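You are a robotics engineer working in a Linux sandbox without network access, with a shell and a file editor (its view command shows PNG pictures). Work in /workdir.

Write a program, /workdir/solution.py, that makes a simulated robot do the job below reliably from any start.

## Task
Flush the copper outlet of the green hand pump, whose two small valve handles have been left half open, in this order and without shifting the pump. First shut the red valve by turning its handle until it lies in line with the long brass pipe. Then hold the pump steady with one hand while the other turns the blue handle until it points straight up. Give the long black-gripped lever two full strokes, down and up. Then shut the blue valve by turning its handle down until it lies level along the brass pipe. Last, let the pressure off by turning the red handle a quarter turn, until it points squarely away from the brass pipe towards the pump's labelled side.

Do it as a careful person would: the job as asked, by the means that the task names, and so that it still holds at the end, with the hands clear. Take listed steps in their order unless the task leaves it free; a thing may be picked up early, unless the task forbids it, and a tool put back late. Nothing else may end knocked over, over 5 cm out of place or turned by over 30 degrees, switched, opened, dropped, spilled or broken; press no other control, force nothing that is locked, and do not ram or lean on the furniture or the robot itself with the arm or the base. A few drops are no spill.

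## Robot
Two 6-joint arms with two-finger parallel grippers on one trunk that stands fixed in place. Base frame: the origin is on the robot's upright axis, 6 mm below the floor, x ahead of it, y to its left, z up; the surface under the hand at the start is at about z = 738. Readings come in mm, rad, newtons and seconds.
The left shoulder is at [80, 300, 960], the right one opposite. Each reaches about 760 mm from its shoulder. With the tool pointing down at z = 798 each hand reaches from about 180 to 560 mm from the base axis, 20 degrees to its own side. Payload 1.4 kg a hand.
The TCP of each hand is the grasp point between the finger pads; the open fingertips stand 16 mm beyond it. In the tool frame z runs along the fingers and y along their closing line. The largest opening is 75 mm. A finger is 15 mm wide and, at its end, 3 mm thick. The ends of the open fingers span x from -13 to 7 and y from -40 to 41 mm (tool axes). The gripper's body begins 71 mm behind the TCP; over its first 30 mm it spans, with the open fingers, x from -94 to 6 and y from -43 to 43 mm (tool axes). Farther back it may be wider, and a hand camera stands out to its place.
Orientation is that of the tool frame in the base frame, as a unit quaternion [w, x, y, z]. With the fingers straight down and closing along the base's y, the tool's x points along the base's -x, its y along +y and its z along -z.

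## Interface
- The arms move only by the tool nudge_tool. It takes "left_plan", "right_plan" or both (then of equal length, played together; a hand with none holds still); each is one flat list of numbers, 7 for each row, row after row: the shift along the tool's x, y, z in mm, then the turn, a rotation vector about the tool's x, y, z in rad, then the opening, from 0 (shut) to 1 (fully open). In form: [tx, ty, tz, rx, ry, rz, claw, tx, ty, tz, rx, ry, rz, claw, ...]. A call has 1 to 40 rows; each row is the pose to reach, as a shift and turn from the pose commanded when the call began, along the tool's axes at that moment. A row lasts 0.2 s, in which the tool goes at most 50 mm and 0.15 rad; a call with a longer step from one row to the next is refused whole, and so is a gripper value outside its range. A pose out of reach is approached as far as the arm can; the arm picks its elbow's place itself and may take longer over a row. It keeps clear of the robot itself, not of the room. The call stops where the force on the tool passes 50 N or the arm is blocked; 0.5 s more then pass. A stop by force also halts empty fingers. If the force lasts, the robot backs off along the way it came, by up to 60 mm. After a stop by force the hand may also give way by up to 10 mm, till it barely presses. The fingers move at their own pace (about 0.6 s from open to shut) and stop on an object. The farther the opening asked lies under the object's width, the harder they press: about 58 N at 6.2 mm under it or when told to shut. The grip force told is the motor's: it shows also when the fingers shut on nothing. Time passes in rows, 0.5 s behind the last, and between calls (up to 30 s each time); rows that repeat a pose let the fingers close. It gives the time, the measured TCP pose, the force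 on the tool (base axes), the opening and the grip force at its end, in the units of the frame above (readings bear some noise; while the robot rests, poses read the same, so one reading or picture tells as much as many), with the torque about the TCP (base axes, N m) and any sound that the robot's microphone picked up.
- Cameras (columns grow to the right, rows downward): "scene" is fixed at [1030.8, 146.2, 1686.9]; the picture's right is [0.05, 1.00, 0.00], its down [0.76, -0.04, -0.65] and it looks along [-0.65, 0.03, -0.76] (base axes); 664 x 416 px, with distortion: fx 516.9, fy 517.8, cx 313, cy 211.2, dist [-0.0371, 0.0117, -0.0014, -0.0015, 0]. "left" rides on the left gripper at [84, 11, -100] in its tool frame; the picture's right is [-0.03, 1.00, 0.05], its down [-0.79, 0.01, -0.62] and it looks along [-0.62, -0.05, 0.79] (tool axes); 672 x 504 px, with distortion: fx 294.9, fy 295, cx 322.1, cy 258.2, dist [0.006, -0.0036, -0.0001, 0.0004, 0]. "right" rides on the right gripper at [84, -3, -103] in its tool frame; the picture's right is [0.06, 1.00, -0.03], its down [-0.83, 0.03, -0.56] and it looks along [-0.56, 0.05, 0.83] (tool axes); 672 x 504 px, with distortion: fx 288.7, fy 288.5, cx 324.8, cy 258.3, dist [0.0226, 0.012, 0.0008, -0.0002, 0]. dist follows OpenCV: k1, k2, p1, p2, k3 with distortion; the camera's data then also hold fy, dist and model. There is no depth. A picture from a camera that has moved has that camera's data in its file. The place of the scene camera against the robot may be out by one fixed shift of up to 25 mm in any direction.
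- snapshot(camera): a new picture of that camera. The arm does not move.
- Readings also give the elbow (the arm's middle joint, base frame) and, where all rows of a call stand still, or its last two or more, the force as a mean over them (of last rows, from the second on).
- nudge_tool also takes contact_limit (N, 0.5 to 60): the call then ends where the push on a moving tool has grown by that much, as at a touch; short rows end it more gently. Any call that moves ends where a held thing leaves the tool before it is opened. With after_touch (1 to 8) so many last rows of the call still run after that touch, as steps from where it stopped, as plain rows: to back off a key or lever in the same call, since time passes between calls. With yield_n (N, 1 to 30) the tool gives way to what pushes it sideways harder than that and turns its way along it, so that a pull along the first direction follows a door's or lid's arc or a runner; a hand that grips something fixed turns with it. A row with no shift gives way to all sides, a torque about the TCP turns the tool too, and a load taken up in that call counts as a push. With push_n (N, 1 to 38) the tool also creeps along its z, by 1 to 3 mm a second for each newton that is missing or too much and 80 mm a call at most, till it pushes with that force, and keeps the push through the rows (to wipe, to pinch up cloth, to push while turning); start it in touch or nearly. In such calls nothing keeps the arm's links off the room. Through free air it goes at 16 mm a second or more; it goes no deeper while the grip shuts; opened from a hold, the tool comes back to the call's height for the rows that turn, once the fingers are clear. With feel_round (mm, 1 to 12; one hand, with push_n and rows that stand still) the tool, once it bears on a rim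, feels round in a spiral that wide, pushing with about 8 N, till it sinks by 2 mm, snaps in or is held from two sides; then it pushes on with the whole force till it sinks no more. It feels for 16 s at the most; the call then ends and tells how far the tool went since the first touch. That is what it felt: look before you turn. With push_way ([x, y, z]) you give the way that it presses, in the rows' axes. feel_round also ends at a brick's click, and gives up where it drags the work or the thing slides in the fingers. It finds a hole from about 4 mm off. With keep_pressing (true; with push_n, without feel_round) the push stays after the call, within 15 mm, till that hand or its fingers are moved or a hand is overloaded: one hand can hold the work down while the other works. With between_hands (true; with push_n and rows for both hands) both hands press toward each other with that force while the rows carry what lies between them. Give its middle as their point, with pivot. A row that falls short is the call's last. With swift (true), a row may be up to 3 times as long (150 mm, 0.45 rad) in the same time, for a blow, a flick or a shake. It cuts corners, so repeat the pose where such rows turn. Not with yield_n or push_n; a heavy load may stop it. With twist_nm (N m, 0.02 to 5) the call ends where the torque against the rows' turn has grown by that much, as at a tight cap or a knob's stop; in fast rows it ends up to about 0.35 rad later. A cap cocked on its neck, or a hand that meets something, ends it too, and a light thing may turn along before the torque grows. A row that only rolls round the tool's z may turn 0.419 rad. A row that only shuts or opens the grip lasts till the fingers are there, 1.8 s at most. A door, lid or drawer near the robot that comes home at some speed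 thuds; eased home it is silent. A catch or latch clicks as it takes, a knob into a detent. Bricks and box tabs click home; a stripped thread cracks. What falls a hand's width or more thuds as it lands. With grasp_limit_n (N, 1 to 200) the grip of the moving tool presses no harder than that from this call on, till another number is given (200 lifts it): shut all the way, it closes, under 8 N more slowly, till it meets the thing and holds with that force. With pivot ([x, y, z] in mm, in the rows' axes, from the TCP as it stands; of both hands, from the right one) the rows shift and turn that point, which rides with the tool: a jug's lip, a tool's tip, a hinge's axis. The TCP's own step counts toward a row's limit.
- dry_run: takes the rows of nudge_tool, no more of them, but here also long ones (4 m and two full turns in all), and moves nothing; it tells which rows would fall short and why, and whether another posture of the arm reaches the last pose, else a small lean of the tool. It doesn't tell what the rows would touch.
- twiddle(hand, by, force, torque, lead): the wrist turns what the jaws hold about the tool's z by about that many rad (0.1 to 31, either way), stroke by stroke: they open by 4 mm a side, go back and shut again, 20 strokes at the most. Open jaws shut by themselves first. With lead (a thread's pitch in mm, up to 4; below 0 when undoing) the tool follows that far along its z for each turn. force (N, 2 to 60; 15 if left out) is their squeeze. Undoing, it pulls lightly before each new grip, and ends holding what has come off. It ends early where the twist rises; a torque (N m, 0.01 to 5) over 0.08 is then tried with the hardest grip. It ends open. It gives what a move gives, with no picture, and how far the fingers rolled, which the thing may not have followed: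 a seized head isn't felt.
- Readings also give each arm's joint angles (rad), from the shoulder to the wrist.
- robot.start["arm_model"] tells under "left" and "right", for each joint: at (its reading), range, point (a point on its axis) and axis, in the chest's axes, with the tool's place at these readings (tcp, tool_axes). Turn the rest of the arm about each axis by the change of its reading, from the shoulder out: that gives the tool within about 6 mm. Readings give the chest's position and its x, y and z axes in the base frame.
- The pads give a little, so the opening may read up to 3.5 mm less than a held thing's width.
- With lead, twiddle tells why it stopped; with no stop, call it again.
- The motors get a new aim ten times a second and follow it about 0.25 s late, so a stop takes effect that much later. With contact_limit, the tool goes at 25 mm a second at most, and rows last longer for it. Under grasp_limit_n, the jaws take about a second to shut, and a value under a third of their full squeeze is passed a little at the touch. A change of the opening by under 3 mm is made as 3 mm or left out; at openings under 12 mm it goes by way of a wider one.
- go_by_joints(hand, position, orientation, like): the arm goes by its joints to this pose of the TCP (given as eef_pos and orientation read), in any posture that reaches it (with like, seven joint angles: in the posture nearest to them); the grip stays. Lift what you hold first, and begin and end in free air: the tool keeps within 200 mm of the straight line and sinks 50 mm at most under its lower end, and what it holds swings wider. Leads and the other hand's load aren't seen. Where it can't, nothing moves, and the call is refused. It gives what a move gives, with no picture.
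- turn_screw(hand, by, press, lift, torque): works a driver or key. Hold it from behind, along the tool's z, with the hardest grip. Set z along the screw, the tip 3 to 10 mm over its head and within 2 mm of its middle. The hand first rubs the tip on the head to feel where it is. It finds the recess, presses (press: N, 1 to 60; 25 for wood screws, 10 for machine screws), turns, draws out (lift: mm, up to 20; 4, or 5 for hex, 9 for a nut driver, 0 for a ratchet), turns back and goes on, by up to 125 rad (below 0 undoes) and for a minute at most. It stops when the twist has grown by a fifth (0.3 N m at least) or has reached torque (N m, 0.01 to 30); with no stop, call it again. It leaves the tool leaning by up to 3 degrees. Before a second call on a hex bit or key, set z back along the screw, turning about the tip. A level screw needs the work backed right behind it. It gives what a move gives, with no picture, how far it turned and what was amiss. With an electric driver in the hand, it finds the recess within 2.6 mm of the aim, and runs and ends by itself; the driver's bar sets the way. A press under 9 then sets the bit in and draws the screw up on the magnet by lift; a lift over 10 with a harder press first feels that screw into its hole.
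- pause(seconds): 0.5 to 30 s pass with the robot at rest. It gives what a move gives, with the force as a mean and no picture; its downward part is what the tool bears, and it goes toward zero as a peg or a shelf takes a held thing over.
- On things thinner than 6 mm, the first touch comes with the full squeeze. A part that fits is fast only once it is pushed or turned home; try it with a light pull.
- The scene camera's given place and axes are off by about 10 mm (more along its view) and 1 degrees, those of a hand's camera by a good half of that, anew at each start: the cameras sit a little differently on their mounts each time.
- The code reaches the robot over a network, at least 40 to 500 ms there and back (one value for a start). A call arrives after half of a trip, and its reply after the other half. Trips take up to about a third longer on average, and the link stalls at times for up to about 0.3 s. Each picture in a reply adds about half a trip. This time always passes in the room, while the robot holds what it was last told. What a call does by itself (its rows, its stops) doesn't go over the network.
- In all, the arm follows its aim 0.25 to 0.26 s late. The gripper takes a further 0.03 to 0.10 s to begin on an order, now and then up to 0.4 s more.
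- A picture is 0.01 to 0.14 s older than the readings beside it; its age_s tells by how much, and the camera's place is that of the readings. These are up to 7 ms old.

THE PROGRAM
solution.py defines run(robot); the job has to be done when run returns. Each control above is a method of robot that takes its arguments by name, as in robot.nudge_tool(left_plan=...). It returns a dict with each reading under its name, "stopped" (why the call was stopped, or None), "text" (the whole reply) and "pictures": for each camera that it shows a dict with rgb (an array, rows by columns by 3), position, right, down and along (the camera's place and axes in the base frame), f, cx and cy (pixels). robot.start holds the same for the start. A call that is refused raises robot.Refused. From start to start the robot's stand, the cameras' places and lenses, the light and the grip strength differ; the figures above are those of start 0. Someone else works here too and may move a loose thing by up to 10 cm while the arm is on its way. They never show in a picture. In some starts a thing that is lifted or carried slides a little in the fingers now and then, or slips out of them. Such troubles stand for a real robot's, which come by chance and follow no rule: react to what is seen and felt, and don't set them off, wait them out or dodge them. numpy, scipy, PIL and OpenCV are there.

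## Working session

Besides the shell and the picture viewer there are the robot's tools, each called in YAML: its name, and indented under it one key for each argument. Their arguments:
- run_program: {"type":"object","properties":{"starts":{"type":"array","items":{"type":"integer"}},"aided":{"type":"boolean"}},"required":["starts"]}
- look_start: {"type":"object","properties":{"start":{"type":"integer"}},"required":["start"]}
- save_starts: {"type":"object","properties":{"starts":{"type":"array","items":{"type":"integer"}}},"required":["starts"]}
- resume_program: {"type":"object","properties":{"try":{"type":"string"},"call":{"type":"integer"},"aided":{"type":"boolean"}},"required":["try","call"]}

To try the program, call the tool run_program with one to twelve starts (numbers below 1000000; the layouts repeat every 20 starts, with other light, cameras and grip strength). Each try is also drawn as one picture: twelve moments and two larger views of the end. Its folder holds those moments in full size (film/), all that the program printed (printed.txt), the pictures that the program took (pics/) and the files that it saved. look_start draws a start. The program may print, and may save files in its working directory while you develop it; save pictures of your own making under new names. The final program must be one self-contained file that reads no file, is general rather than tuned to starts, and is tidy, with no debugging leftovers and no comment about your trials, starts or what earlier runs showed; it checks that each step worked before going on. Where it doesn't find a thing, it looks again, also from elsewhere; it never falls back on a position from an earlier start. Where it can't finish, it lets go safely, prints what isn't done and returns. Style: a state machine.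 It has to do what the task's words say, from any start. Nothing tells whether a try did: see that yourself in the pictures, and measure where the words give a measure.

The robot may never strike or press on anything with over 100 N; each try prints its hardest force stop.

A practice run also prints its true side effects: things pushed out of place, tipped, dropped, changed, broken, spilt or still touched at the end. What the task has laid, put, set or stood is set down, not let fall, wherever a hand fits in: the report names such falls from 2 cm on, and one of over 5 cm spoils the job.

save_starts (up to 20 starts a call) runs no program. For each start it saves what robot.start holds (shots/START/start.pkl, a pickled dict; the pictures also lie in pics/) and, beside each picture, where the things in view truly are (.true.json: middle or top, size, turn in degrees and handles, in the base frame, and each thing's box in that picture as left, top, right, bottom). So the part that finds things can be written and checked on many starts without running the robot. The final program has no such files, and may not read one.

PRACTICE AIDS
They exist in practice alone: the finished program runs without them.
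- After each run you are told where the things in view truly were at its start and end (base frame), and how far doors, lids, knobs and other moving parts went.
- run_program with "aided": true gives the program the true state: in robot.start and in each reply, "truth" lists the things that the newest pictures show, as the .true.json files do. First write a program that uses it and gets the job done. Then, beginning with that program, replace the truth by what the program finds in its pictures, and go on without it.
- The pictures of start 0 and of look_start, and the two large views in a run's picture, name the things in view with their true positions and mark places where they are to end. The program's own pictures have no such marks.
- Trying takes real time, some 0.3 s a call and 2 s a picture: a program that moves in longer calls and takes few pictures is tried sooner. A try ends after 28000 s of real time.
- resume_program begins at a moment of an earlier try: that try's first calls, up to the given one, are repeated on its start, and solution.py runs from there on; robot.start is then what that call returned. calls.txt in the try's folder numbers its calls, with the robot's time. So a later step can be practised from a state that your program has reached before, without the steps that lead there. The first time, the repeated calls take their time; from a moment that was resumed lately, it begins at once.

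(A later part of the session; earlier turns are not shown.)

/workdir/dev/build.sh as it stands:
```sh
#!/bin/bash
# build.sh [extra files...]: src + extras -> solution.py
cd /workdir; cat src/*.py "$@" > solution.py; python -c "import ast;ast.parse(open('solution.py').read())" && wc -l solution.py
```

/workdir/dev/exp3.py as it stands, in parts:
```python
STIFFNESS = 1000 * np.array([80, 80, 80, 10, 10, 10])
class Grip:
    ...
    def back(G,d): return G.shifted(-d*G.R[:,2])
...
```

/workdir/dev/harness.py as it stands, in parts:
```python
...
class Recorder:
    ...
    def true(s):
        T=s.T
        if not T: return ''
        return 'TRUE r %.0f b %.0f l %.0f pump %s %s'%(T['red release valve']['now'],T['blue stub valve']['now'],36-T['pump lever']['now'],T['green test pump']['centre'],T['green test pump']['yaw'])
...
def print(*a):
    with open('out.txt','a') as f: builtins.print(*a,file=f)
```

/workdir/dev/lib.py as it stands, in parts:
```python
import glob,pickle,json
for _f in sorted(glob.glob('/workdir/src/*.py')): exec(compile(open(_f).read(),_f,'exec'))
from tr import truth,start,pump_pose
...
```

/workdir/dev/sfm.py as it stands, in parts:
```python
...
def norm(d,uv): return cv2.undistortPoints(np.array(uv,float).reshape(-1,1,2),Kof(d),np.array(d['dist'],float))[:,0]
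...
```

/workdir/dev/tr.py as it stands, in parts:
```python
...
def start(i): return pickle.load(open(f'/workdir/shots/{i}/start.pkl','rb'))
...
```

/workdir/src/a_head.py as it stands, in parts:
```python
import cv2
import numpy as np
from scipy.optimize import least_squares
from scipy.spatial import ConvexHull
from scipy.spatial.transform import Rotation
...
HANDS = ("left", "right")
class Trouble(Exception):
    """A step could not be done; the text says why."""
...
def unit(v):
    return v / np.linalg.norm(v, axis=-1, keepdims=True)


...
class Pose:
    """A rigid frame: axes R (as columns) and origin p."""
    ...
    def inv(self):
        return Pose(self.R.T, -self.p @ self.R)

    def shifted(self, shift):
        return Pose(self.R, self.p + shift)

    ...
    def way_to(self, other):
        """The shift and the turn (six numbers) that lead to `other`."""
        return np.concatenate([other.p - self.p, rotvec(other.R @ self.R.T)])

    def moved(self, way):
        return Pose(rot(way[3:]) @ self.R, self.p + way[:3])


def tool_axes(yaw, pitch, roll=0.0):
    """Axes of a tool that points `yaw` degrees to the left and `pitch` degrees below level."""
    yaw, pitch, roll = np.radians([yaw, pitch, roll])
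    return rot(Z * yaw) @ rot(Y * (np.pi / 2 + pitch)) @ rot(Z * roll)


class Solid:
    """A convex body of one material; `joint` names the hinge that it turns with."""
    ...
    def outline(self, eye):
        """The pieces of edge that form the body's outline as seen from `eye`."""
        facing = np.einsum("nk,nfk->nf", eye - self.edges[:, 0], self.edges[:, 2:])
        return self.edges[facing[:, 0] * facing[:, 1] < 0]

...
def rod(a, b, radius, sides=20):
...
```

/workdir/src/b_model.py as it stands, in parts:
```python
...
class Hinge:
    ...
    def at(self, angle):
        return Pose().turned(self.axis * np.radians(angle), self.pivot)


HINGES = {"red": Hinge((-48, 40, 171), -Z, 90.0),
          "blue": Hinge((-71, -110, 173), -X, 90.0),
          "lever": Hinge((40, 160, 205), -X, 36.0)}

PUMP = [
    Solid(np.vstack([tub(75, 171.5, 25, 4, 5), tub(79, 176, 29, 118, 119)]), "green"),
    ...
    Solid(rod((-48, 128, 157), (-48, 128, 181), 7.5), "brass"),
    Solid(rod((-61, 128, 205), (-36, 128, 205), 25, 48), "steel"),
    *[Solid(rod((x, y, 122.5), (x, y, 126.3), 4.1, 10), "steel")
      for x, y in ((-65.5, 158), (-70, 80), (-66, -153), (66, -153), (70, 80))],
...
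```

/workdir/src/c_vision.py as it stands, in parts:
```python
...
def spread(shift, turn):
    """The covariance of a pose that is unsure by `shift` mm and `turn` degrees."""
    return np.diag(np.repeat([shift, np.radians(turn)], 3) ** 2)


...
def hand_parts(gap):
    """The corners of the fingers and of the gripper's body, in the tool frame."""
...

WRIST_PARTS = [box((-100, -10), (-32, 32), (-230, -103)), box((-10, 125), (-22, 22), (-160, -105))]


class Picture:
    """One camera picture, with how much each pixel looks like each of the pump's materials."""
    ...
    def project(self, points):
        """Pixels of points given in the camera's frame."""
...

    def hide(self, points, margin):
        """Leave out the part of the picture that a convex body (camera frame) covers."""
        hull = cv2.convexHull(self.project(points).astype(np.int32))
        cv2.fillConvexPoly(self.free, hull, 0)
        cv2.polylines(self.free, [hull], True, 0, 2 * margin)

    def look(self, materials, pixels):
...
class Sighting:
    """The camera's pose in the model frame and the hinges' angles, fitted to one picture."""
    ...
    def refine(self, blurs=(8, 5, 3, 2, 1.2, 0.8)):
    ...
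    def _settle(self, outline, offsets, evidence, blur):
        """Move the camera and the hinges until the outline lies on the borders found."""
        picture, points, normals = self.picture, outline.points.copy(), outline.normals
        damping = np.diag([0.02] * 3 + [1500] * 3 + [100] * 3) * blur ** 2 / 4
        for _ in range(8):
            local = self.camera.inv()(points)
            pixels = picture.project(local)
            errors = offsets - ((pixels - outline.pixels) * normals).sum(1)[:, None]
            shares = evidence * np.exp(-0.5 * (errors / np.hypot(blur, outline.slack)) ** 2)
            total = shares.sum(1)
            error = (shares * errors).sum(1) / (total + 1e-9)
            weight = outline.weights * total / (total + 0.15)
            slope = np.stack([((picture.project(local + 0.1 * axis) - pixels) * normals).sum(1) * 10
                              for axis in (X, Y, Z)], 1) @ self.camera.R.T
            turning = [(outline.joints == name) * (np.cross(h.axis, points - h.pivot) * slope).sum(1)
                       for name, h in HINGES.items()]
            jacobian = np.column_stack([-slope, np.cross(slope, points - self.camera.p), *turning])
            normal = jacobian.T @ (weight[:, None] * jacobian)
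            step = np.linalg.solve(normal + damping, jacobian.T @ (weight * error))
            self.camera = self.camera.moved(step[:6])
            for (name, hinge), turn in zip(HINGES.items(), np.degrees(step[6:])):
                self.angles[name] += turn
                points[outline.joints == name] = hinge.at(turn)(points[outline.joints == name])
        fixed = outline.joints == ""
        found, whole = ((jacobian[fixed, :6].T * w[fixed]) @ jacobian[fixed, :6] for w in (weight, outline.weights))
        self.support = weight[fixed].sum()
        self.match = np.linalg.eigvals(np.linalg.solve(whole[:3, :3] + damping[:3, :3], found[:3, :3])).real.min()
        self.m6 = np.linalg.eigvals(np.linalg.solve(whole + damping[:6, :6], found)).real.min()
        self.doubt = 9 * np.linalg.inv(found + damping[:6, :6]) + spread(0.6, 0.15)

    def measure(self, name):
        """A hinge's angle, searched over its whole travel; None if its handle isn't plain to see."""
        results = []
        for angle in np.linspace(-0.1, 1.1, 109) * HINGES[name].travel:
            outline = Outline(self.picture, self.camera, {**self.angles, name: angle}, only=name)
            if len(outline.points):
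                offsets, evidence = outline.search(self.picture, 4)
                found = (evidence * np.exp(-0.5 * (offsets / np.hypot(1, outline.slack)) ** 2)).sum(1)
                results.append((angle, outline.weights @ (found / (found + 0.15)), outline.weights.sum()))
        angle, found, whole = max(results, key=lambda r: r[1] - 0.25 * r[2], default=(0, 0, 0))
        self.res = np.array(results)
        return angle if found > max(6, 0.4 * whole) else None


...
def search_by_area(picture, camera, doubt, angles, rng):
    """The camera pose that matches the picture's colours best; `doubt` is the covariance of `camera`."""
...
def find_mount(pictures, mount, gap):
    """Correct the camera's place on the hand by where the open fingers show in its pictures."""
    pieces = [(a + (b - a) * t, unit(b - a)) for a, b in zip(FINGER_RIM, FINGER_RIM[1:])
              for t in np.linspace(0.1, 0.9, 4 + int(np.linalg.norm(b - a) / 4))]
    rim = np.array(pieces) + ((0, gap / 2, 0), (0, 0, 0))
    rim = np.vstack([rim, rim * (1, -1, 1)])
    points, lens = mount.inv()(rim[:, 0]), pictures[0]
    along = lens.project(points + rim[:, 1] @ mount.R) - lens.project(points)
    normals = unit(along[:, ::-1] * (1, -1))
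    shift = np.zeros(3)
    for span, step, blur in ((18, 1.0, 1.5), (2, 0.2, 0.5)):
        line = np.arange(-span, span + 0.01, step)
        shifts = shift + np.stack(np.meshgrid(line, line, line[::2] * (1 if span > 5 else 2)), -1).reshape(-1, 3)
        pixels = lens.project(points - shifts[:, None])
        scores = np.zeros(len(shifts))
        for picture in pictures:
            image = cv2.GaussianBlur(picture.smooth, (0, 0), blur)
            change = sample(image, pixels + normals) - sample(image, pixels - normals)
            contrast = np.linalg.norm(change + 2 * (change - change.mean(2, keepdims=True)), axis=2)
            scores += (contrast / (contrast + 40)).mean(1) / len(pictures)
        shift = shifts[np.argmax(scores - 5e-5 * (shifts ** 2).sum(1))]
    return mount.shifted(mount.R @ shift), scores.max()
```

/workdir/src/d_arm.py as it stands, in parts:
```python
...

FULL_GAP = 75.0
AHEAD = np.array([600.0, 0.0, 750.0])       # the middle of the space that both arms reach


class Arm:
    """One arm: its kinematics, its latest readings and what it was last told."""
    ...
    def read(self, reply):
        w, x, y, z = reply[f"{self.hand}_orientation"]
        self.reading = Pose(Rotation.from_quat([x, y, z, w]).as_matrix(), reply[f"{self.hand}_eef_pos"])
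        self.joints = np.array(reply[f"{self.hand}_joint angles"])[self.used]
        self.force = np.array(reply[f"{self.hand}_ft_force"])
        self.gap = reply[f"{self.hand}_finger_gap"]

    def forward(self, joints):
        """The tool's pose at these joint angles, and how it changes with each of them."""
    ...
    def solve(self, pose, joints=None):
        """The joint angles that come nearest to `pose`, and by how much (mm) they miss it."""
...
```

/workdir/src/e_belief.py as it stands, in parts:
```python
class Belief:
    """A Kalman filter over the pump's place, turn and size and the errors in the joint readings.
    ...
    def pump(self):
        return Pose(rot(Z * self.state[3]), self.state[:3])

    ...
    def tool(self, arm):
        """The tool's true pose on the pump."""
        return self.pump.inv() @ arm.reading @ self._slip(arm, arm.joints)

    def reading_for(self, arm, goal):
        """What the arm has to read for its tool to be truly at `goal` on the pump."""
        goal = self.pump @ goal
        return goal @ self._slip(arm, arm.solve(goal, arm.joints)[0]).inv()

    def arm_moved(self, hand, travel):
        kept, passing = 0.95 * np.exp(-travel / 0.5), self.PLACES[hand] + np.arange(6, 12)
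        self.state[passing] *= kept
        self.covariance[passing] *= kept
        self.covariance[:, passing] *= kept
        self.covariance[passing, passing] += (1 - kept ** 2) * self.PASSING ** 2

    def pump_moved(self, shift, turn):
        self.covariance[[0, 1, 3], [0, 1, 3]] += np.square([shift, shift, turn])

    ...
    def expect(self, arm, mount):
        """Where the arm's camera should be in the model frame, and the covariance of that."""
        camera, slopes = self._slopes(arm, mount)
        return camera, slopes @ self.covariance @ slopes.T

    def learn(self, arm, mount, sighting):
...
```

```bash
cd /workdir && python - <<'EOF'
p='/workdir/src/c_vision.py'; s=open(p).read()
a=s.index('        fixed = outline.joints == ""'); b=s.index('    def measure')
s=s[:a]+'''        fixed = outline.joints == ""
        found, whole = ((jacobian[:, :6].T * w * fixed) @ jacobian[:, :6] for w in (weight, outline.weights))
        by_direction = np.linalg.eigvals(np.linalg.solve(whole[:3, :3] + damping[:3, :3], found[:3, :3])).real
        self.support = weight[fixed].sum()
        self.match = (self.support / max(outline.weights[fixed].sum(), 1) + by_direction.min()) / 2
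        self.doubt = 9 * np.linalg.inv(found + damping[:6, :6]) + spread(0.6, 0.15)

'''+s[b:]
s=s.replace('''        results = []
        for angle in np.linspace''','''        results = []
        for angle in np.linspace''').replace('''        angle, found, whole = max(results, key=lambda r: r[1] - 0.25 * r[2], default=(0, 0, 0))
        self.res = np.array(results)
        return angle if found > max(6, 0.4 * whole) else None
''','''        if sum(whole > 8 for _, _, whole in results) < 70:
            return None
        angle, found, whole = max(results, key=lambda r: r[1] - 0.25 * r[2])
        return angle if found > max(6, 0.4 * whole) else None
''')
open(p,'w').write(s)
p='/workdir/src/b_model.py'; s=open(p).read().rstrip()+'\n'; open(p,'w').write(s)
p='/workdir/src/c_vision.py'; s='\n\n'+open(p).read().lstrip(); open(p,'w').write(s)
p='/workdir/src/d_arm.py'; s=open(p).read()
s=s.replace("FULL_GAP = 75.0\n","FULL_GAP = 75.0\nSTIFFNESS = 1000.0 * np.array([80, 80, 80, 10, 10, 10])     # of the joints, N mm per rad\n").replace("750.0])       #","750.0])                       #")
open(p,'w').write(s)
EOF
cat > src/f_rig.py <<'EOF'


class Rig:
    """The robot, moved and read in poses on the pump."""

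    def __init__(self, robot):
        self.robot, self.belief, self.rng = robot, Belief(), np.random.default_rng(0)
        self.left, self.right = self.arms = [Arm(hand, robot.start) for hand in HANDS]
        self.angles = {"red": 45.0, "blue": 45.0, "lever": HINGES["lever"].travel}
        self.mounts = {}

    def other(self, arm):
        return self.left if arm is self.right else self.right

    def send(self, arm, commands, opening=None, speed=25, **options):
        """Command straight moves through poses in the base frame, at `speed` mm a row."""
        arm.opening = arm.opening if opening is None else opening
        poses, joints = [], arm.joints
        for first, second in zip([arm.command, *commands], commands):
            way = first.way_to(second)
            count = int(max(np.linalg.norm(way[:3]), 200 * np.linalg.norm(way[3:])) / speed) + 1
            for share in np.arange(1, count + 1) / count:
                joints, miss = arm.solve(first.moved(share * way), joints)
                if miss > 20:
                    raise Trouble(f"the {arm.hand} arm can't reach")
                poses.append(arm.forward(joints)[0])
        for first in range(0, len(poses), 40):
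            self._nudge(arm, poses[first:first + 40], options)

    def _nudge(self, arm, poses, options):
        rows = [[*Pose().way_to(arm.command.inv() @ pose), arm.opening / FULL_GAP] for pose in poses]
        before = arm.joints
        try:
            reply = self.robot.nudge_tool(**{f"{arm.hand}_plan": np.ravel(rows).tolist()}, **options)
        except self.robot.Refused as refusal:
            raise Trouble(f"a move was refused: {refusal}") from refusal
        for each in self.arms:
            each.read(reply)
        self.belief.arm_moved(arm.hand, np.abs(arm.joints - before).max())
        arm.command = arm.reading if reply["stopped"] else poses[-1]
        if reply["stopped"]:
            raise Trouble(f"the {arm.hand} arm was stopped: {reply['stopped']}")

    def go(self, arm, *goals, **options):
        self.send(arm, [self.belief.reading_for(arm, goal) for goal in goals], **options)

    def fingers(self, arm, opening, **options):
        self.send(arm, [arm.command] * 3, opening, **options)

    def joints_for(self, arm, goal):
        return arm.solve(self.belief.reading_for(arm, goal), arm.joints)

    def reaches(self, arm, goal, spare=8):
        """Whether the arm could take up `goal` even `spare` mm farther from its shoulder."""
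        outward = unit(goal.p - self.belief.pump.inv()(arm.points[1]))
        return all(self.joints_for(arm, goal.shifted(k * outward))[1] < 0.5 for k in (0, spare))

    def place(self, arm, goal, tolerance, speed=6):
        """Make a short move exactly, correcting what the joints' friction leaves over."""
        joints = self.joints_for(arm, goal)[0]
        for share in (1, 0.8, 0.8, 0.8, 0.8):
            told = arm.solve(arm.command, arm.joints)[0]
            self.send(arm, [arm.forward(told + share * (joints - arm.joints))[0]], speed=speed)
            if np.linalg.norm(arm.reading.p - arm.command.p) > 18:
                raise Trouble(f"the {arm.hand} hand met something")
            if np.linalg.norm(self.belief.tool(arm).p - goal.p) < tolerance:
                return

    def strain(self, arm, goal, wrench, opening):
        """Command the soft joints so that the tool is at `goal` while it exerts `wrench` (N, N mm)."""
        joints = self.joints_for(arm, goal)[0]
        torques = (wrench.reshape(2, 3) @ self.belief.pump.R.T).ravel() @ arm.forward(joints)[1]
        told = np.clip(joints + torques / STIFFNESS, *arm.limits.T)
        self.send(arm, [arm.forward(told)[0]], opening, speed=10)

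    def picture(self, arm):
        """A new picture from the arm's camera, without the parts that the hands cover."""
        picture = Picture(self.robot.snapshot(camera=arm.hand)["pictures"][arm.hand])
        if arm.hand not in self.mounts:
            pictures = [picture, Picture(self.robot.start["pictures"][arm.hand])]
            self.mounts[arm.hand] = find_mount(pictures, arm.reading.inv() @ picture.pose, arm.gap)
        from_tool, other = self.mounts[arm.hand].inv(), self.other(arm)
        from_other = from_tool @ self.belief.tool(arm).inv() @ self.belief.tool(other)
        for corners in hand_parts(arm.gap):
            picture.hide(from_tool(corners))
        for corners in hand_parts(other.gap) + WRIST_PARTS:
            picture.hide(from_other(corners))
        return picture

    def look(self, arm):
        """Find the pump in a new picture and learn from it. Gives the sighting, or None."""
        picture, mount = self.picture(arm), self.mounts[arm.hand]
        camera, doubt = self.belief.expect(arm, mount)
        for reach in (0, 8, 60, 120):
            guess = search_by_area(picture, camera, doubt + spread(reach, 2), self.angles, self.rng) if reach else camera
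            sighting = Sighting(picture, guess, self.angles).refine()
            way = camera.way_to(sighting.camera)
            expected = way @ np.linalg.solve(doubt + sighting.doubt, way) < 60
            if sighting.match > 0.4 and sighting.support > (130 if expected else 200):
                if not expected:
                    self.belief.pump_moved(100, 0.3)
                self.belief.learn(arm, mount, sighting)
                return sighting
        return None

    def viewpoint(self, target, distance, yaw, pitch):
        """The tool pose from which the hand's camera sees `target` (model frame) clear of the fingers."""
        R = tool_axes(yaw, pitch)
        return Pose(R, np.multiply(target, self.belief.scale) - R @ (CAMERA_PLACE + distance * CLEAR_VIEW))
EOF
cat > src/g_grips.py <<'EOF'


# ---------------------------------------------------------------- ways of holding the handles

def pointing(yaw, pitch):
    return tool_axes(yaw, pitch)[:, 2]


def behind(pose, distance):
    return pose.shifted(-distance * pose.R[:, 2])


class Grip:
    """The hand on a hinge's handle, from one end of its travel to the other.

    The fingers point along `first` at angle 0 and along `last` at the far end. They roll so that
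    the handle lies flat between them, with the tool's x along it (`side` 1) or against it (-1).
    The tips reach `depth` mm past the handle, `radius` from the hinge.
    """

    def __init__(self, name, radius, side, first, last):
        self.name, self.hinge = name, HINGES[name]
        self.radius, self.side, self.first, self.last = radius, side, first, last

    def along(self, angle):
        return self.hinge.at(angle).R @ -Y

    def angle_of(self, along):
        return np.degrees(np.arctan2(along @ self.along(90), along @ self.along(0)))

    def _pose(self, angle, roll_angle, scale):
        z = unit(self.first + (self.last - self.first) * angle / self.hinge.travel)
        y = self.side * unit(np.cross(z, self.along(roll_angle)))
        R = np.column_stack([np.cross(y, z), y, z])
        return Pose(R, scale * (self.hinge.pivot + self.radius * self.along(angle)) - R @ self.bite)


class ValveGrip(Grip):
    """A stiff valve is squeezed and turned by the wrist, so that hardly any force acts on the pump."""

    bite = np.array([0, 0, 7.0])        # where the handle lies in the tool frame
    step, creep, beyond = 7, 1.5, 18    # degrees: of one move, of a move that counts, past the stop at most
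    gain, extra, most = 50, 350, 3000   # N mm: for each degree of lag, against the stop, at most
    entry, leaving = 36, 28             # openings on the way in and out

    def pose(self, angle, scale):
        return self._pose(np.clip(angle, 0, self.hinge.travel), angle, scale)

    def opening(self, angle):
        return 0

    def angle(self, tool, scale):
        along = np.cross(self.hinge.axis, tool.R[:, 1])
        return self.angle_of(along * self.side * np.sign(along @ tool.R[:, 0]))

    def wrench(self, angle, scale):
        return np.concatenate([np.zeros(3), self.hinge.axis])


class LeverGrip(Grip):
    """The lever lies loosely between the fingers, which then can't tip the pump by it."""

    bite = np.array([-7, 0, 1.0])
    step, creep, beyond = 4.5, 0.6, 4
    gain, extra, most = 130, 1000, 7000
    entry, leaving = 62, 50

    def pose(self, angle, scale):
        return self._pose(angle, 0.45 * angle, scale)

    def opening(self, angle):
        return 33 + 4 * int(np.clip(angle / 10, 0, 3))

    def angle(self, tool, scale):
        return self.angle_of(tool(self.bite) - scale * self.hinge.pivot)

    def wrench(self, angle, scale):
        return np.concatenate([self.along(angle + 90) / (scale * self.radius), np.zeros(3)])


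GRIPS = {       # the roomiest first, then those that need less reach
    "red": [ValveGrip("red", 36, 1, pointing(yaw + 3, pitch + 2), pointing(yaw, pitch))
            for pitch in (58, 54, 50, 45) for yaw in (0, -8)],
    "blue": [ValveGrip("blue", 33, -1, pointing(yaw - 8, pitch + 5), pointing(yaw, pitch))
             for yaw in (0, 10, 20) for pitch in (15, 7)],
    "lever": [LeverGrip("lever", 216, 1, pointing(yaw, pitch), pointing(yaw, 8))
              for pitch in (38, 34, 31, 28, 25) for yaw in (-18, -8, -28)],
}
EOF
cat > src/h_job.py <<'EOF'


# ---------------------------------------------------------------- the job

class State(Enum):
    FIND_PUMP = "find the pump"
    SHUT_RED = "shut the red valve"
    OPEN_BLUE = "open the blue valve"
    STROKE = "give the lever two strokes"
    SHUT_BLUE = "shut the blue valve"
    OPEN_RED = "open the red valve"
    CLEAR_HANDS = "take the hands clear"
    RECOVER = "let go and look again"
    GIVE_UP = "give up"
    END = "end"


STEPS = (State.SHUT_RED, State.OPEN_BLUE, State.STROKE, State.SHUT_BLUE, State.OPEN_RED, State.CLEAR_HANDS)
TRIES = 4
SHUT, OPEN = 0.0, 90.0
DOWN, UP = 0.0, HINGES["lever"].travel
TOLERANCE = {"red": 4.5, "blue": 4.5, "lever": 2.0}     # degrees
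LOOKOUTS = ((1120, 25, 50), (1060, 35, 58), (1140, 8, 45), (1060, 15, 35))      # height, inward yaw, pitch
VIEWS = {       # target in the model frame, distance, yaw; each hand waits at its first view
    "left": (((-50, 40, 160), 290, -5), ((-50, 20, 170), 230, -20), ((-50, 60, 160), 340, -15)),
    "right": (((-20, -40, 200), 440, 32), ((-60, -120, 180), 290, 8), ((-60, -110, 190), 330, 22)),
}


class Job:
    """The state machine. Each state's method does its work, checks it and names the next state."""

    def __init__(self, robot):
        self.rig = Rig(robot)
        self.belief, self.left, self.right = self.rig.belief, self.rig.left, self.rig.right
        self.steps, self.lever_ends = list(STEPS), [DOWN, UP, DOWN, UP]
        self.at_pump = {}       # the hands that are close to the pump, with the opening to leave it by
        self.troubles, self.reason = 0, ""

    def run(self):
        state = State.FIND_PUMP
        while state is not State.END:
            try:
                state = getattr(self, state.name.lower())()
            except Trouble as trouble:
                self.troubles, self.reason = self.troubles + 1, str(trouble)
                print(f"Could not {state.value}: {trouble}.")
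                state = State.RECOVER if self.troubles < TRIES else State.GIVE_UP

    def next_step(self):
        self.steps.pop(0)
        self.troubles = 0
        return self.steps[0] if self.steps else State.END

    # ---- states

    def find_pump(self):
        for lookout in LOOKOUTS:
            self.stand_back(lookout)
            if any([self.rig.look(arm) for arm in self.rig.arms]):
                self.measure(self.left, "red")
                self.measure(self.right, "blue", "lever")
                return self.steps[0]
        raise Trouble("no camera shows it")

    def shut_red(self):
        self.set_valve(self.left, "red", SHUT)
        return self.next_step()

    def open_blue(self):
        self.steady_pump(self.left)
        self.set_valve(self.right, "blue", OPEN)
        self.let_go(self.left)
        return self.next_step()

    def stroke(self):
        self.measure(self.right, "lever")
        if self.lever_ends[0] == DOWN and self.rig.angles["lever"] < UP - TOLERANCE["lever"]:
            self.lever_ends.insert(0, UP)
        grip = self.take(self.left, "lever")
        while self.lever_ends:
            self.turn(self.left, grip, self.lever_ends[0])
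            self.confirm(self.right, "lever", self.lever_ends[0])
            self.lever_ends.pop(0)
        self.let_go(self.left)
        return self.next_step()

    def shut_blue(self):
        self.steady_pump(self.left)
        self.set_valve(self.right, "blue", SHUT)
        self.let_go(self.left)
        return self.next_step()

    def open_red(self):
        self.set_valve(self.left, "red", OPEN)
        return self.next_step()

    def clear_hands(self):
        self.stand_back(LOOKOUTS[0])
        print("Done: the outlet is flushed, the blue valve is shut and the red valve is open.")
        return self.next_step()

    def recover(self):
        for arm in reversed(list(self.at_pump)):
            self.let_go(arm)
        return State.FIND_PUMP

    def give_up(self):
        try:
            self.recover()
            self.stand_back(LOOKOUTS[0])
        except Trouble as trouble:
            print(f"Could not take the hands clear: {trouble}.")
        print(f"Not done: {', '.join(step.value for step in self.steps)}.")
        return State.END

    # ---- looking

    def stand_back(self, lookout):
        """Raise both hands in front of the chest, with their cameras on the table."""
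        height, yaw, pitch = lookout
        for arm, side in zip(self.rig.arms, (1, -1)):
            lifted = arm.command.shifted((-30, 0, 50 if arm.command.p[2] < height - 100 else 0))
            goal = Pose(tool_axes(-side * yaw, pitch), (300, side * 210, height))
            self.rig.send(arm, [lifted, goal], FULL_GAP)

    def go_to_view(self, arm, view):
        poses = [self.rig.viewpoint(*view, pitch) for pitch in (52, 47, 42, 37)]
        goal = next((pose for pose in poses if self.rig.reaches(arm, pose)), poses[-1])
        if np.linalg.norm(self.belief.tool(arm).p - goal.p) > 15:
            self.rig.go(arm, goal, opening=FULL_GAP)

    def measure(self, arm, *names):
        """Read the angles of these hinges from the first of the hand's views that shows them."""
        missing = set(names)
        for view in VIEWS[arm.hand]:
            self.go_to_view(arm, view)
            sighting = self.rig.look(arm)
            for name in list(missing) if sighting else ():
                angle = sighting.measure(name)
                if angle is not None:
                    self.rig.angles[name] = np.clip(angle, 0, HINGES[name].travel)
                    missing.remove(name)
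            if not missing:
                return
        raise Trouble(f"the {' and '.join(sorted(missing))} handle is not to be seen")

    def confirm(self, arm, name, goal):
        self.measure(arm, name)
        short = abs(self.rig.angles[name] - goal)
        if short > TOLERANCE[name]:
            raise Trouble(f"the {name} handle stands {short:.0f} degrees short")
        self.rig.angles[name] = goal

    # ---- handling

    def approach(self, arm, pose_at, opening, leaving, overlap):
        """Bring the open fingers round a part, looking on the way; `pose_at` takes the pump's scale."""
        self.go_to_view(arm, VIEWS[arm.hand][0])
        for _ in range(3):
            self.rig.go(arm, behind(pose_at(self.belief.scale), overlap + 60), opening=FULL_GAP, speed=18)
            if not self.rig.look(arm):
                raise Trouble("the pump is not where it was")
            if np.linalg.norm(self.belief.tool(arm).p - behind(pose_at(self.belief.scale), overlap + 60).p) < 22:
                break
        else:
            raise Trouble("the pump does not stay in place")
        self.at_pump[arm] = leaving
        self.rig.go(arm, behind(pose_at(self.belief.scale), overlap + 24), opening=opening, speed=10)
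        self.rig.look(arm)
        goal = pose_at(self.belief.scale)
        if np.linalg.norm(self.belief.tool(arm).p - behind(goal, overlap + 24).p) > 22:
            raise Trouble("the pump is not where it was")
        self.rig.place(arm, behind(goal, overlap + 8), 2.5)
        self.rig.place(arm, goal, 2.0)

    def take(self, arm, name):
        """Put the fingers on a hinge's handle, in the first way that the arm reaches throughout."""
        ends = np.linspace(0, HINGES[name].travel, 3)
        grip = next((grip for grip in GRIPS[name]
                     if all(self.rig.reaches(arm, grip.pose(end, self.belief.scale)) for end in ends)), None)
        if grip is None:
            raise Trouble(f"the {name} handle is out of reach")
        angle = self.rig.angles[name]
        self.approach(arm, lambda scale: grip.pose(angle, scale), grip.entry, grip.leaving, grip.overlap)
        self.rig.fingers(arm, grip.opening(angle), grasp_limit_n=200)
        return grip

    def turn(self, arm, grip, goal):
        """Drive the held handle against its stop at `goal`, with no more effort than that takes."""
        way, scale = 1 if goal > 0 else -1, self.belief.scale
        angle = mark = grip.angle(self.belief.tool(arm), scale)
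        effort = effort_at_mark = 0.0
        self.belief.pump_moved(1.0, 0.005)
        while way * (angle - goal) < grip.beyond:
            astray = np.linalg.norm(self.belief.tool(arm).p - grip.pose(angle, scale).p)
            if not grip.holds(arm.gap) or astray > 16:
                raise Trouble(f"the fingers are not on the {grip.name} handle")
            if effort > grip.most:
                raise Trouble(f"the {grip.name} handle does not move")
            near = way * (goal - angle) < 0.7 * grip.step
            aim = angle + way * grip.step * (0.6 if near else 1)
            self.rig.strain(arm, grip.pose(aim, scale), way * effort * grip.wrench(aim, scale), grip.opening(aim))
            angle = grip.angle(self.belief.tool(arm), scale)
            if way * (angle - mark) > grip.creep:
                mark, effort_at_mark = angle, effort
            elif near and effort > effort_at_mark + grip.extra:
                break
            effort += grip.gain * way * (aim - angle)
        self.rig.angles[grip.name] = goal

    def set_valve(self, arm, name, goal):
        self.turn(arm, self.take(arm, name), goal)
        self.let_go(arm)
        self.confirm(arm, name, goal)

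    def steady_pump(self, arm):
        """Take the pump gently by the sides of its gauge's case, well away from the other hand."""
        self.approach(arm, lambda scale: behind(Pose(tool_axes(0, 25), scale * GAUGE.middle), 4), FULL_GAP, FULL_GAP, 25)
        self.rig.fingers(arm, 0, grasp_limit_n=20)
        if abs(arm.gap - self.belief.scale * np.ptp(GAUGE.corners[:, 1])) > 7:
            raise Trouble(f"the {arm.hand} hand has no hold on the pump")

    def let_go(self, arm):
        """Take the strain off, open the fingers and draw them straight back."""
        self.rig.send(arm, [arm.reading], speed=10)
        self.rig.fingers(arm, max(self.at_pump[arm], arm.opening))
        self.rig.go(arm, behind(self.belief.tool(arm), 70), speed=12)
        del self.at_pump[arm]


def run(robot):
    Job(robot).run()
EOF
python - <<'EOF'
def sub(p,*pairs):
    p='/workdir/src/'+p; s=open(p).read()
    for a,b in pairs:
        assert a in s,a
        s=s.replace(a,b)
    open(p,'w').write(s)
sub('a_head.py',("import cv2\n",'from enum import Enum\n\nimport cv2\n'),("from scipy.optimize import least_squares\n",""))
sub('b_model.py',('    Solid(rod((-61, 128, 205), (-36, 128, 205), 25, 48), "steel"),\n','    GAUGE,\n'),("PUMP = [",'GAUGE = Solid(rod((-61, 128, 205), (-36, 128, 205), 25, 48), "steel")\nPUMP = ['))
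sub('c_vision.py',("return mount.shifted(mount.R @ shift), scores.max()","return mount.shifted(mount.R @ shift)"),
 ('''    def hide(self, points, margin):
        """Leave out the part of the picture that a convex body (camera frame) covers."""
        hull = cv2.convexHull(self.project(points).astype(np.int32))
        cv2.fillConvexPoly(self.free, hull, 0)
        cv2.polylines(self.free, [hull], True, 0, 2 * margin)
''','''    def hide(self, points):
        """Leave out the part of the picture that a convex body (camera frame) covers."""
        if points[:, 2].max() > 0:
            hull = cv2.convexHull(self.project(points).astype(np.int32))
            cv2.fillConvexPoly(self.free, hull, 0)
            cv2.polylines(self.free, [hull], True, 0, 16)
'''),
 ("(-160, -105))]\n","(-160, -105))]\nCAMERA_PLACE = np.array([84.0, 0.0, -100.0])\nCLEAR_VIEW = np.array([-0.37, 0.0, 0.93])       # from the camera past the fingertips\n"))
sub('g_grips.py',("    entry, leaving = 36, 28             # openings on the way in and out\n","    entry, leaving = 36, 28             # openings on the way in and out\n    overlap = 17                        # how far the fingertips stand past the handle's near side\n"),
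 ("    entry, leaving = 62, 50\n","    entry, leaving = 62, 50\n    overlap = 27\n"),
 ("        return 0\n","        return 0\n\n    def holds(self, gap):\n        return 8 < gap < 24\n"),
 ("0, 3))\n","0, 3))\n\n    def holds(self, gap):\n        return gap > 25\n"))
EOF
cat >> dev/harness.py <<'EOF'
def wrap(cls,name,after):
    f=getattr(cls,name)
    def g(self,*a,**k):
        pre=self.belief.tool(a[0]) if hasattr(self,'belief') and a and isinstance(a[0],Arm) else None
        r=f(self,*a,**k); after(self,pre,r,*a,**k); return r
    setattr(cls,name,g)
def _look(self,pre,S,arm):
    T=self.belief.tool(arm); REC.log[-1][2]['est']=(T.R,T.p,self.belief.state.copy(),dict(self.angles),self.mounts[arm.hand].R,self.mounts[arm.hand].p,arm.gap)
    print('look#%d'%len(REC.log),arm.hand,'%.2f %.0f'%(S.match,S.support) if S else 'NONE',T.p-pre.p,'s %.3f'%self.belief.scale)
wrap(Rig,'look',_look)
wrap(Sighting,'measure',lambda s,pre,r,n:print('  measure',n,r if r is None else round(r,1),REC.true()))
wrap(Belief,'pump_moved',lambda s,pre,r,a,b:a>50 and print('  SURPRISE'))
wrap(Rig,'place',lambda s,pre,r,arm,G,*a:print('  place#%d'%len(REC.log),G.inv()(s.belief.tool(arm).p),arm.force))
wrap(Rig,'fingers',lambda s,pre,r,arm,o,**k:print('  fingers',o,arm.gap,pre.inv()(s.belief.tool(arm).p),REC.log[-1][2][arm.hand+'_grasp_force'],REC.true()))
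def _take(s,pre,g,arm,name):
    global G_; G_=g; print('take',name,GRIPS[name].index(g))
wrap(Job,'take',_take)
def _strain(s,pre,r,arm,goal,W,o):
    T=s.belief.tool(arm); sc=s.belief.scale; a=G_.angle(T,sc); P=G_.pose(a,sc); w=G_.wrench(a,sc); tq=np.array(REC.log[-1][2][arm.hand+'_torque'])
    print('   > %.1f %.1f u %.2f'%(G_.angle(goal,sc),a,W@w/(w@w)/1000),P.inv()(T.p),arm.gap,arm.force.round(),'tq %.2f'%(tq@G_.hinge.axis),REC.true()[5:])
wrap(Rig,'strain',_strain)
def _nud(s,pre,r,arm,*a): T=s.belief.tool(arm); REC.log[-1][2]['est']=(T.R,T.p,s.belief.state.copy(),dict(s.angles))
wrap(Rig,'_nudge',_nud)
EOF
cat > dev/out.sh <<'EOF'
#!/bin/bash
cat /workdir/runs/$1*/out.txt | sed 's/\.0,/,/g; s/  */ /g; s/pump \[/[/; s/\[ /[/g; s/\. /  /g; s/\.\]/]/g;s/\.0\]/]/g; s/  */ /g'
EOF
chmod +x dev/out.sh; dev/build.sh dev/harness.py
```

```text
1096 solution.py
```

run_program:
  starts: [0]
  aided: true

```text
start 0: the program ran to its end; ended at 438 s after 315 calls; force stops 0; side effects: none; picture: runs/008_start0/film.png
truly, at the start (base frame, mm): red release valve middle [568.0, 215.0, 902.0], turned to 45.0 degrees (shut 0.0, open 90.0); green test pump middle [634.0, 200.0, 858.0], turned -85.0 degrees; blue stub valve middle [579.0, 65.0, 927.0], turned to 45.0 degrees (shut 0.0, open 90.0); pump lever middle [672.0, 199.0, 1050.0], turned to -0.0 degrees (shut 0.0, open 36.0); narrow waste elbow middle [461.0, -205.0, 758.0], turned -25.0 degrees; cream cleaner flip lid middle [440.0, 515.0, 940.0], turned to -0.0 degrees (shut 0.0, open 150.0); wide waste elbow middle [565.0, -234.0, 761.0], turned -54.0 degrees; cream cleaner middle [440.0, 515.0, 837.0], turned 37.0 degrees; waste pipe adaptor middle [592.0, -339.0, 760.0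], turned -85.0 degrees; swept waste bend middle [540.0, -436.0, 761.0], turned -136.0 degrees; brass blanking cap middle [590.0, 166.0, 906.0], turned -85.0 degrees; pump piston middle [662.0, 304.0, 931.0], slid to 0.0 (shut 0.0, open 39.0); swept waste tee middle [632.0, -286.0, 761.0], turned -50.0 degrees; large push-fit coupler collet middle [476.0, -531.0, 756.0], slid to -0.0 (shut 0.0, open 1.0); large push-fit coupler collar middle [491.0, -526.0, 756.0], turned to -0.0 degrees (shut 0.0, open 90.0); large push-fit coupler middle [509.0, -519.0, 756.0], turned 18.0 degrees
truly, at the end (base frame, mm): red release valve middle [559.0, 231.0, 902.0], turned to 90.0 degrees (shut 0.0, open 90.0); green test pump middle [633.0, 200.0, 858.0], turned -85.0 degrees; blue stub valve middle [579.0, 56.0, 904.0], turned to -0.0 degrees (shut 0.0, open 90.0); pump lever middle [672.0, 199.0, 1050.0], turned to -0.0 degrees (shut 0.0, open 36.0); pump gauge needle middle [565.0, 317.0, 935.0], turned to 0.0 degrees (shut 0.0, open 270.0); brass blanking cap middle [590.0, 166.0, 906.0], turned -85.0 degrees; cream cleaner flip lid middle [440.0, 515.0, 940.0], turned to -0.0 degrees (shut 0.0, open 150.0); narrow waste elbow middle [461.0, -205.0, 758.0], turned -25.0 degrees; pump piston middle [662.0, 304.0, 931.0], slid to 0.0 (shut 0.0, open 39.0); wide waste elbow middle [565.0, -234.0, 761.0], turned -54.0 degrees
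truly, parts that move: red release valve turns from 0 (shut) to 90 (open) degrees: 45 at the start, 4.5 to 90 on the way, 90 at the end; blue stub valve turns from 0 (shut) to 90 (open) degrees: 45 at the start, -0 to 90 on the way, -0 at the end; pump lever turns from 0 (shut) to 36 (open) degrees: -0 at the start, -0 to 36 on the way, -0 at the end; cream cleaner flip lid turns from 0 (shut) to 150 (open) degrees: -0 at the start, -0 to -0 on the way, -0 at the end; pump piston slides from 0 (shut) to 39 (open) mm: 0 at the start, 0 to 38.5 on the way, 0 at the end; large push-fit coupler collet slides from 0 (shut) to 1 (open) mm: -0 at the start, -0 to -0 on the way, -0 at the end; large push-fit coupler collar turns from 0 (shut) to 90 (open) degrees: -0 at the start, -0 to -0 on the way, -0 at the end; large push-fit coupler collar turns from 0 (shut) to 90 (open) degrees: -0 at the start, -0 to -0 on the way, -0 at the end
```

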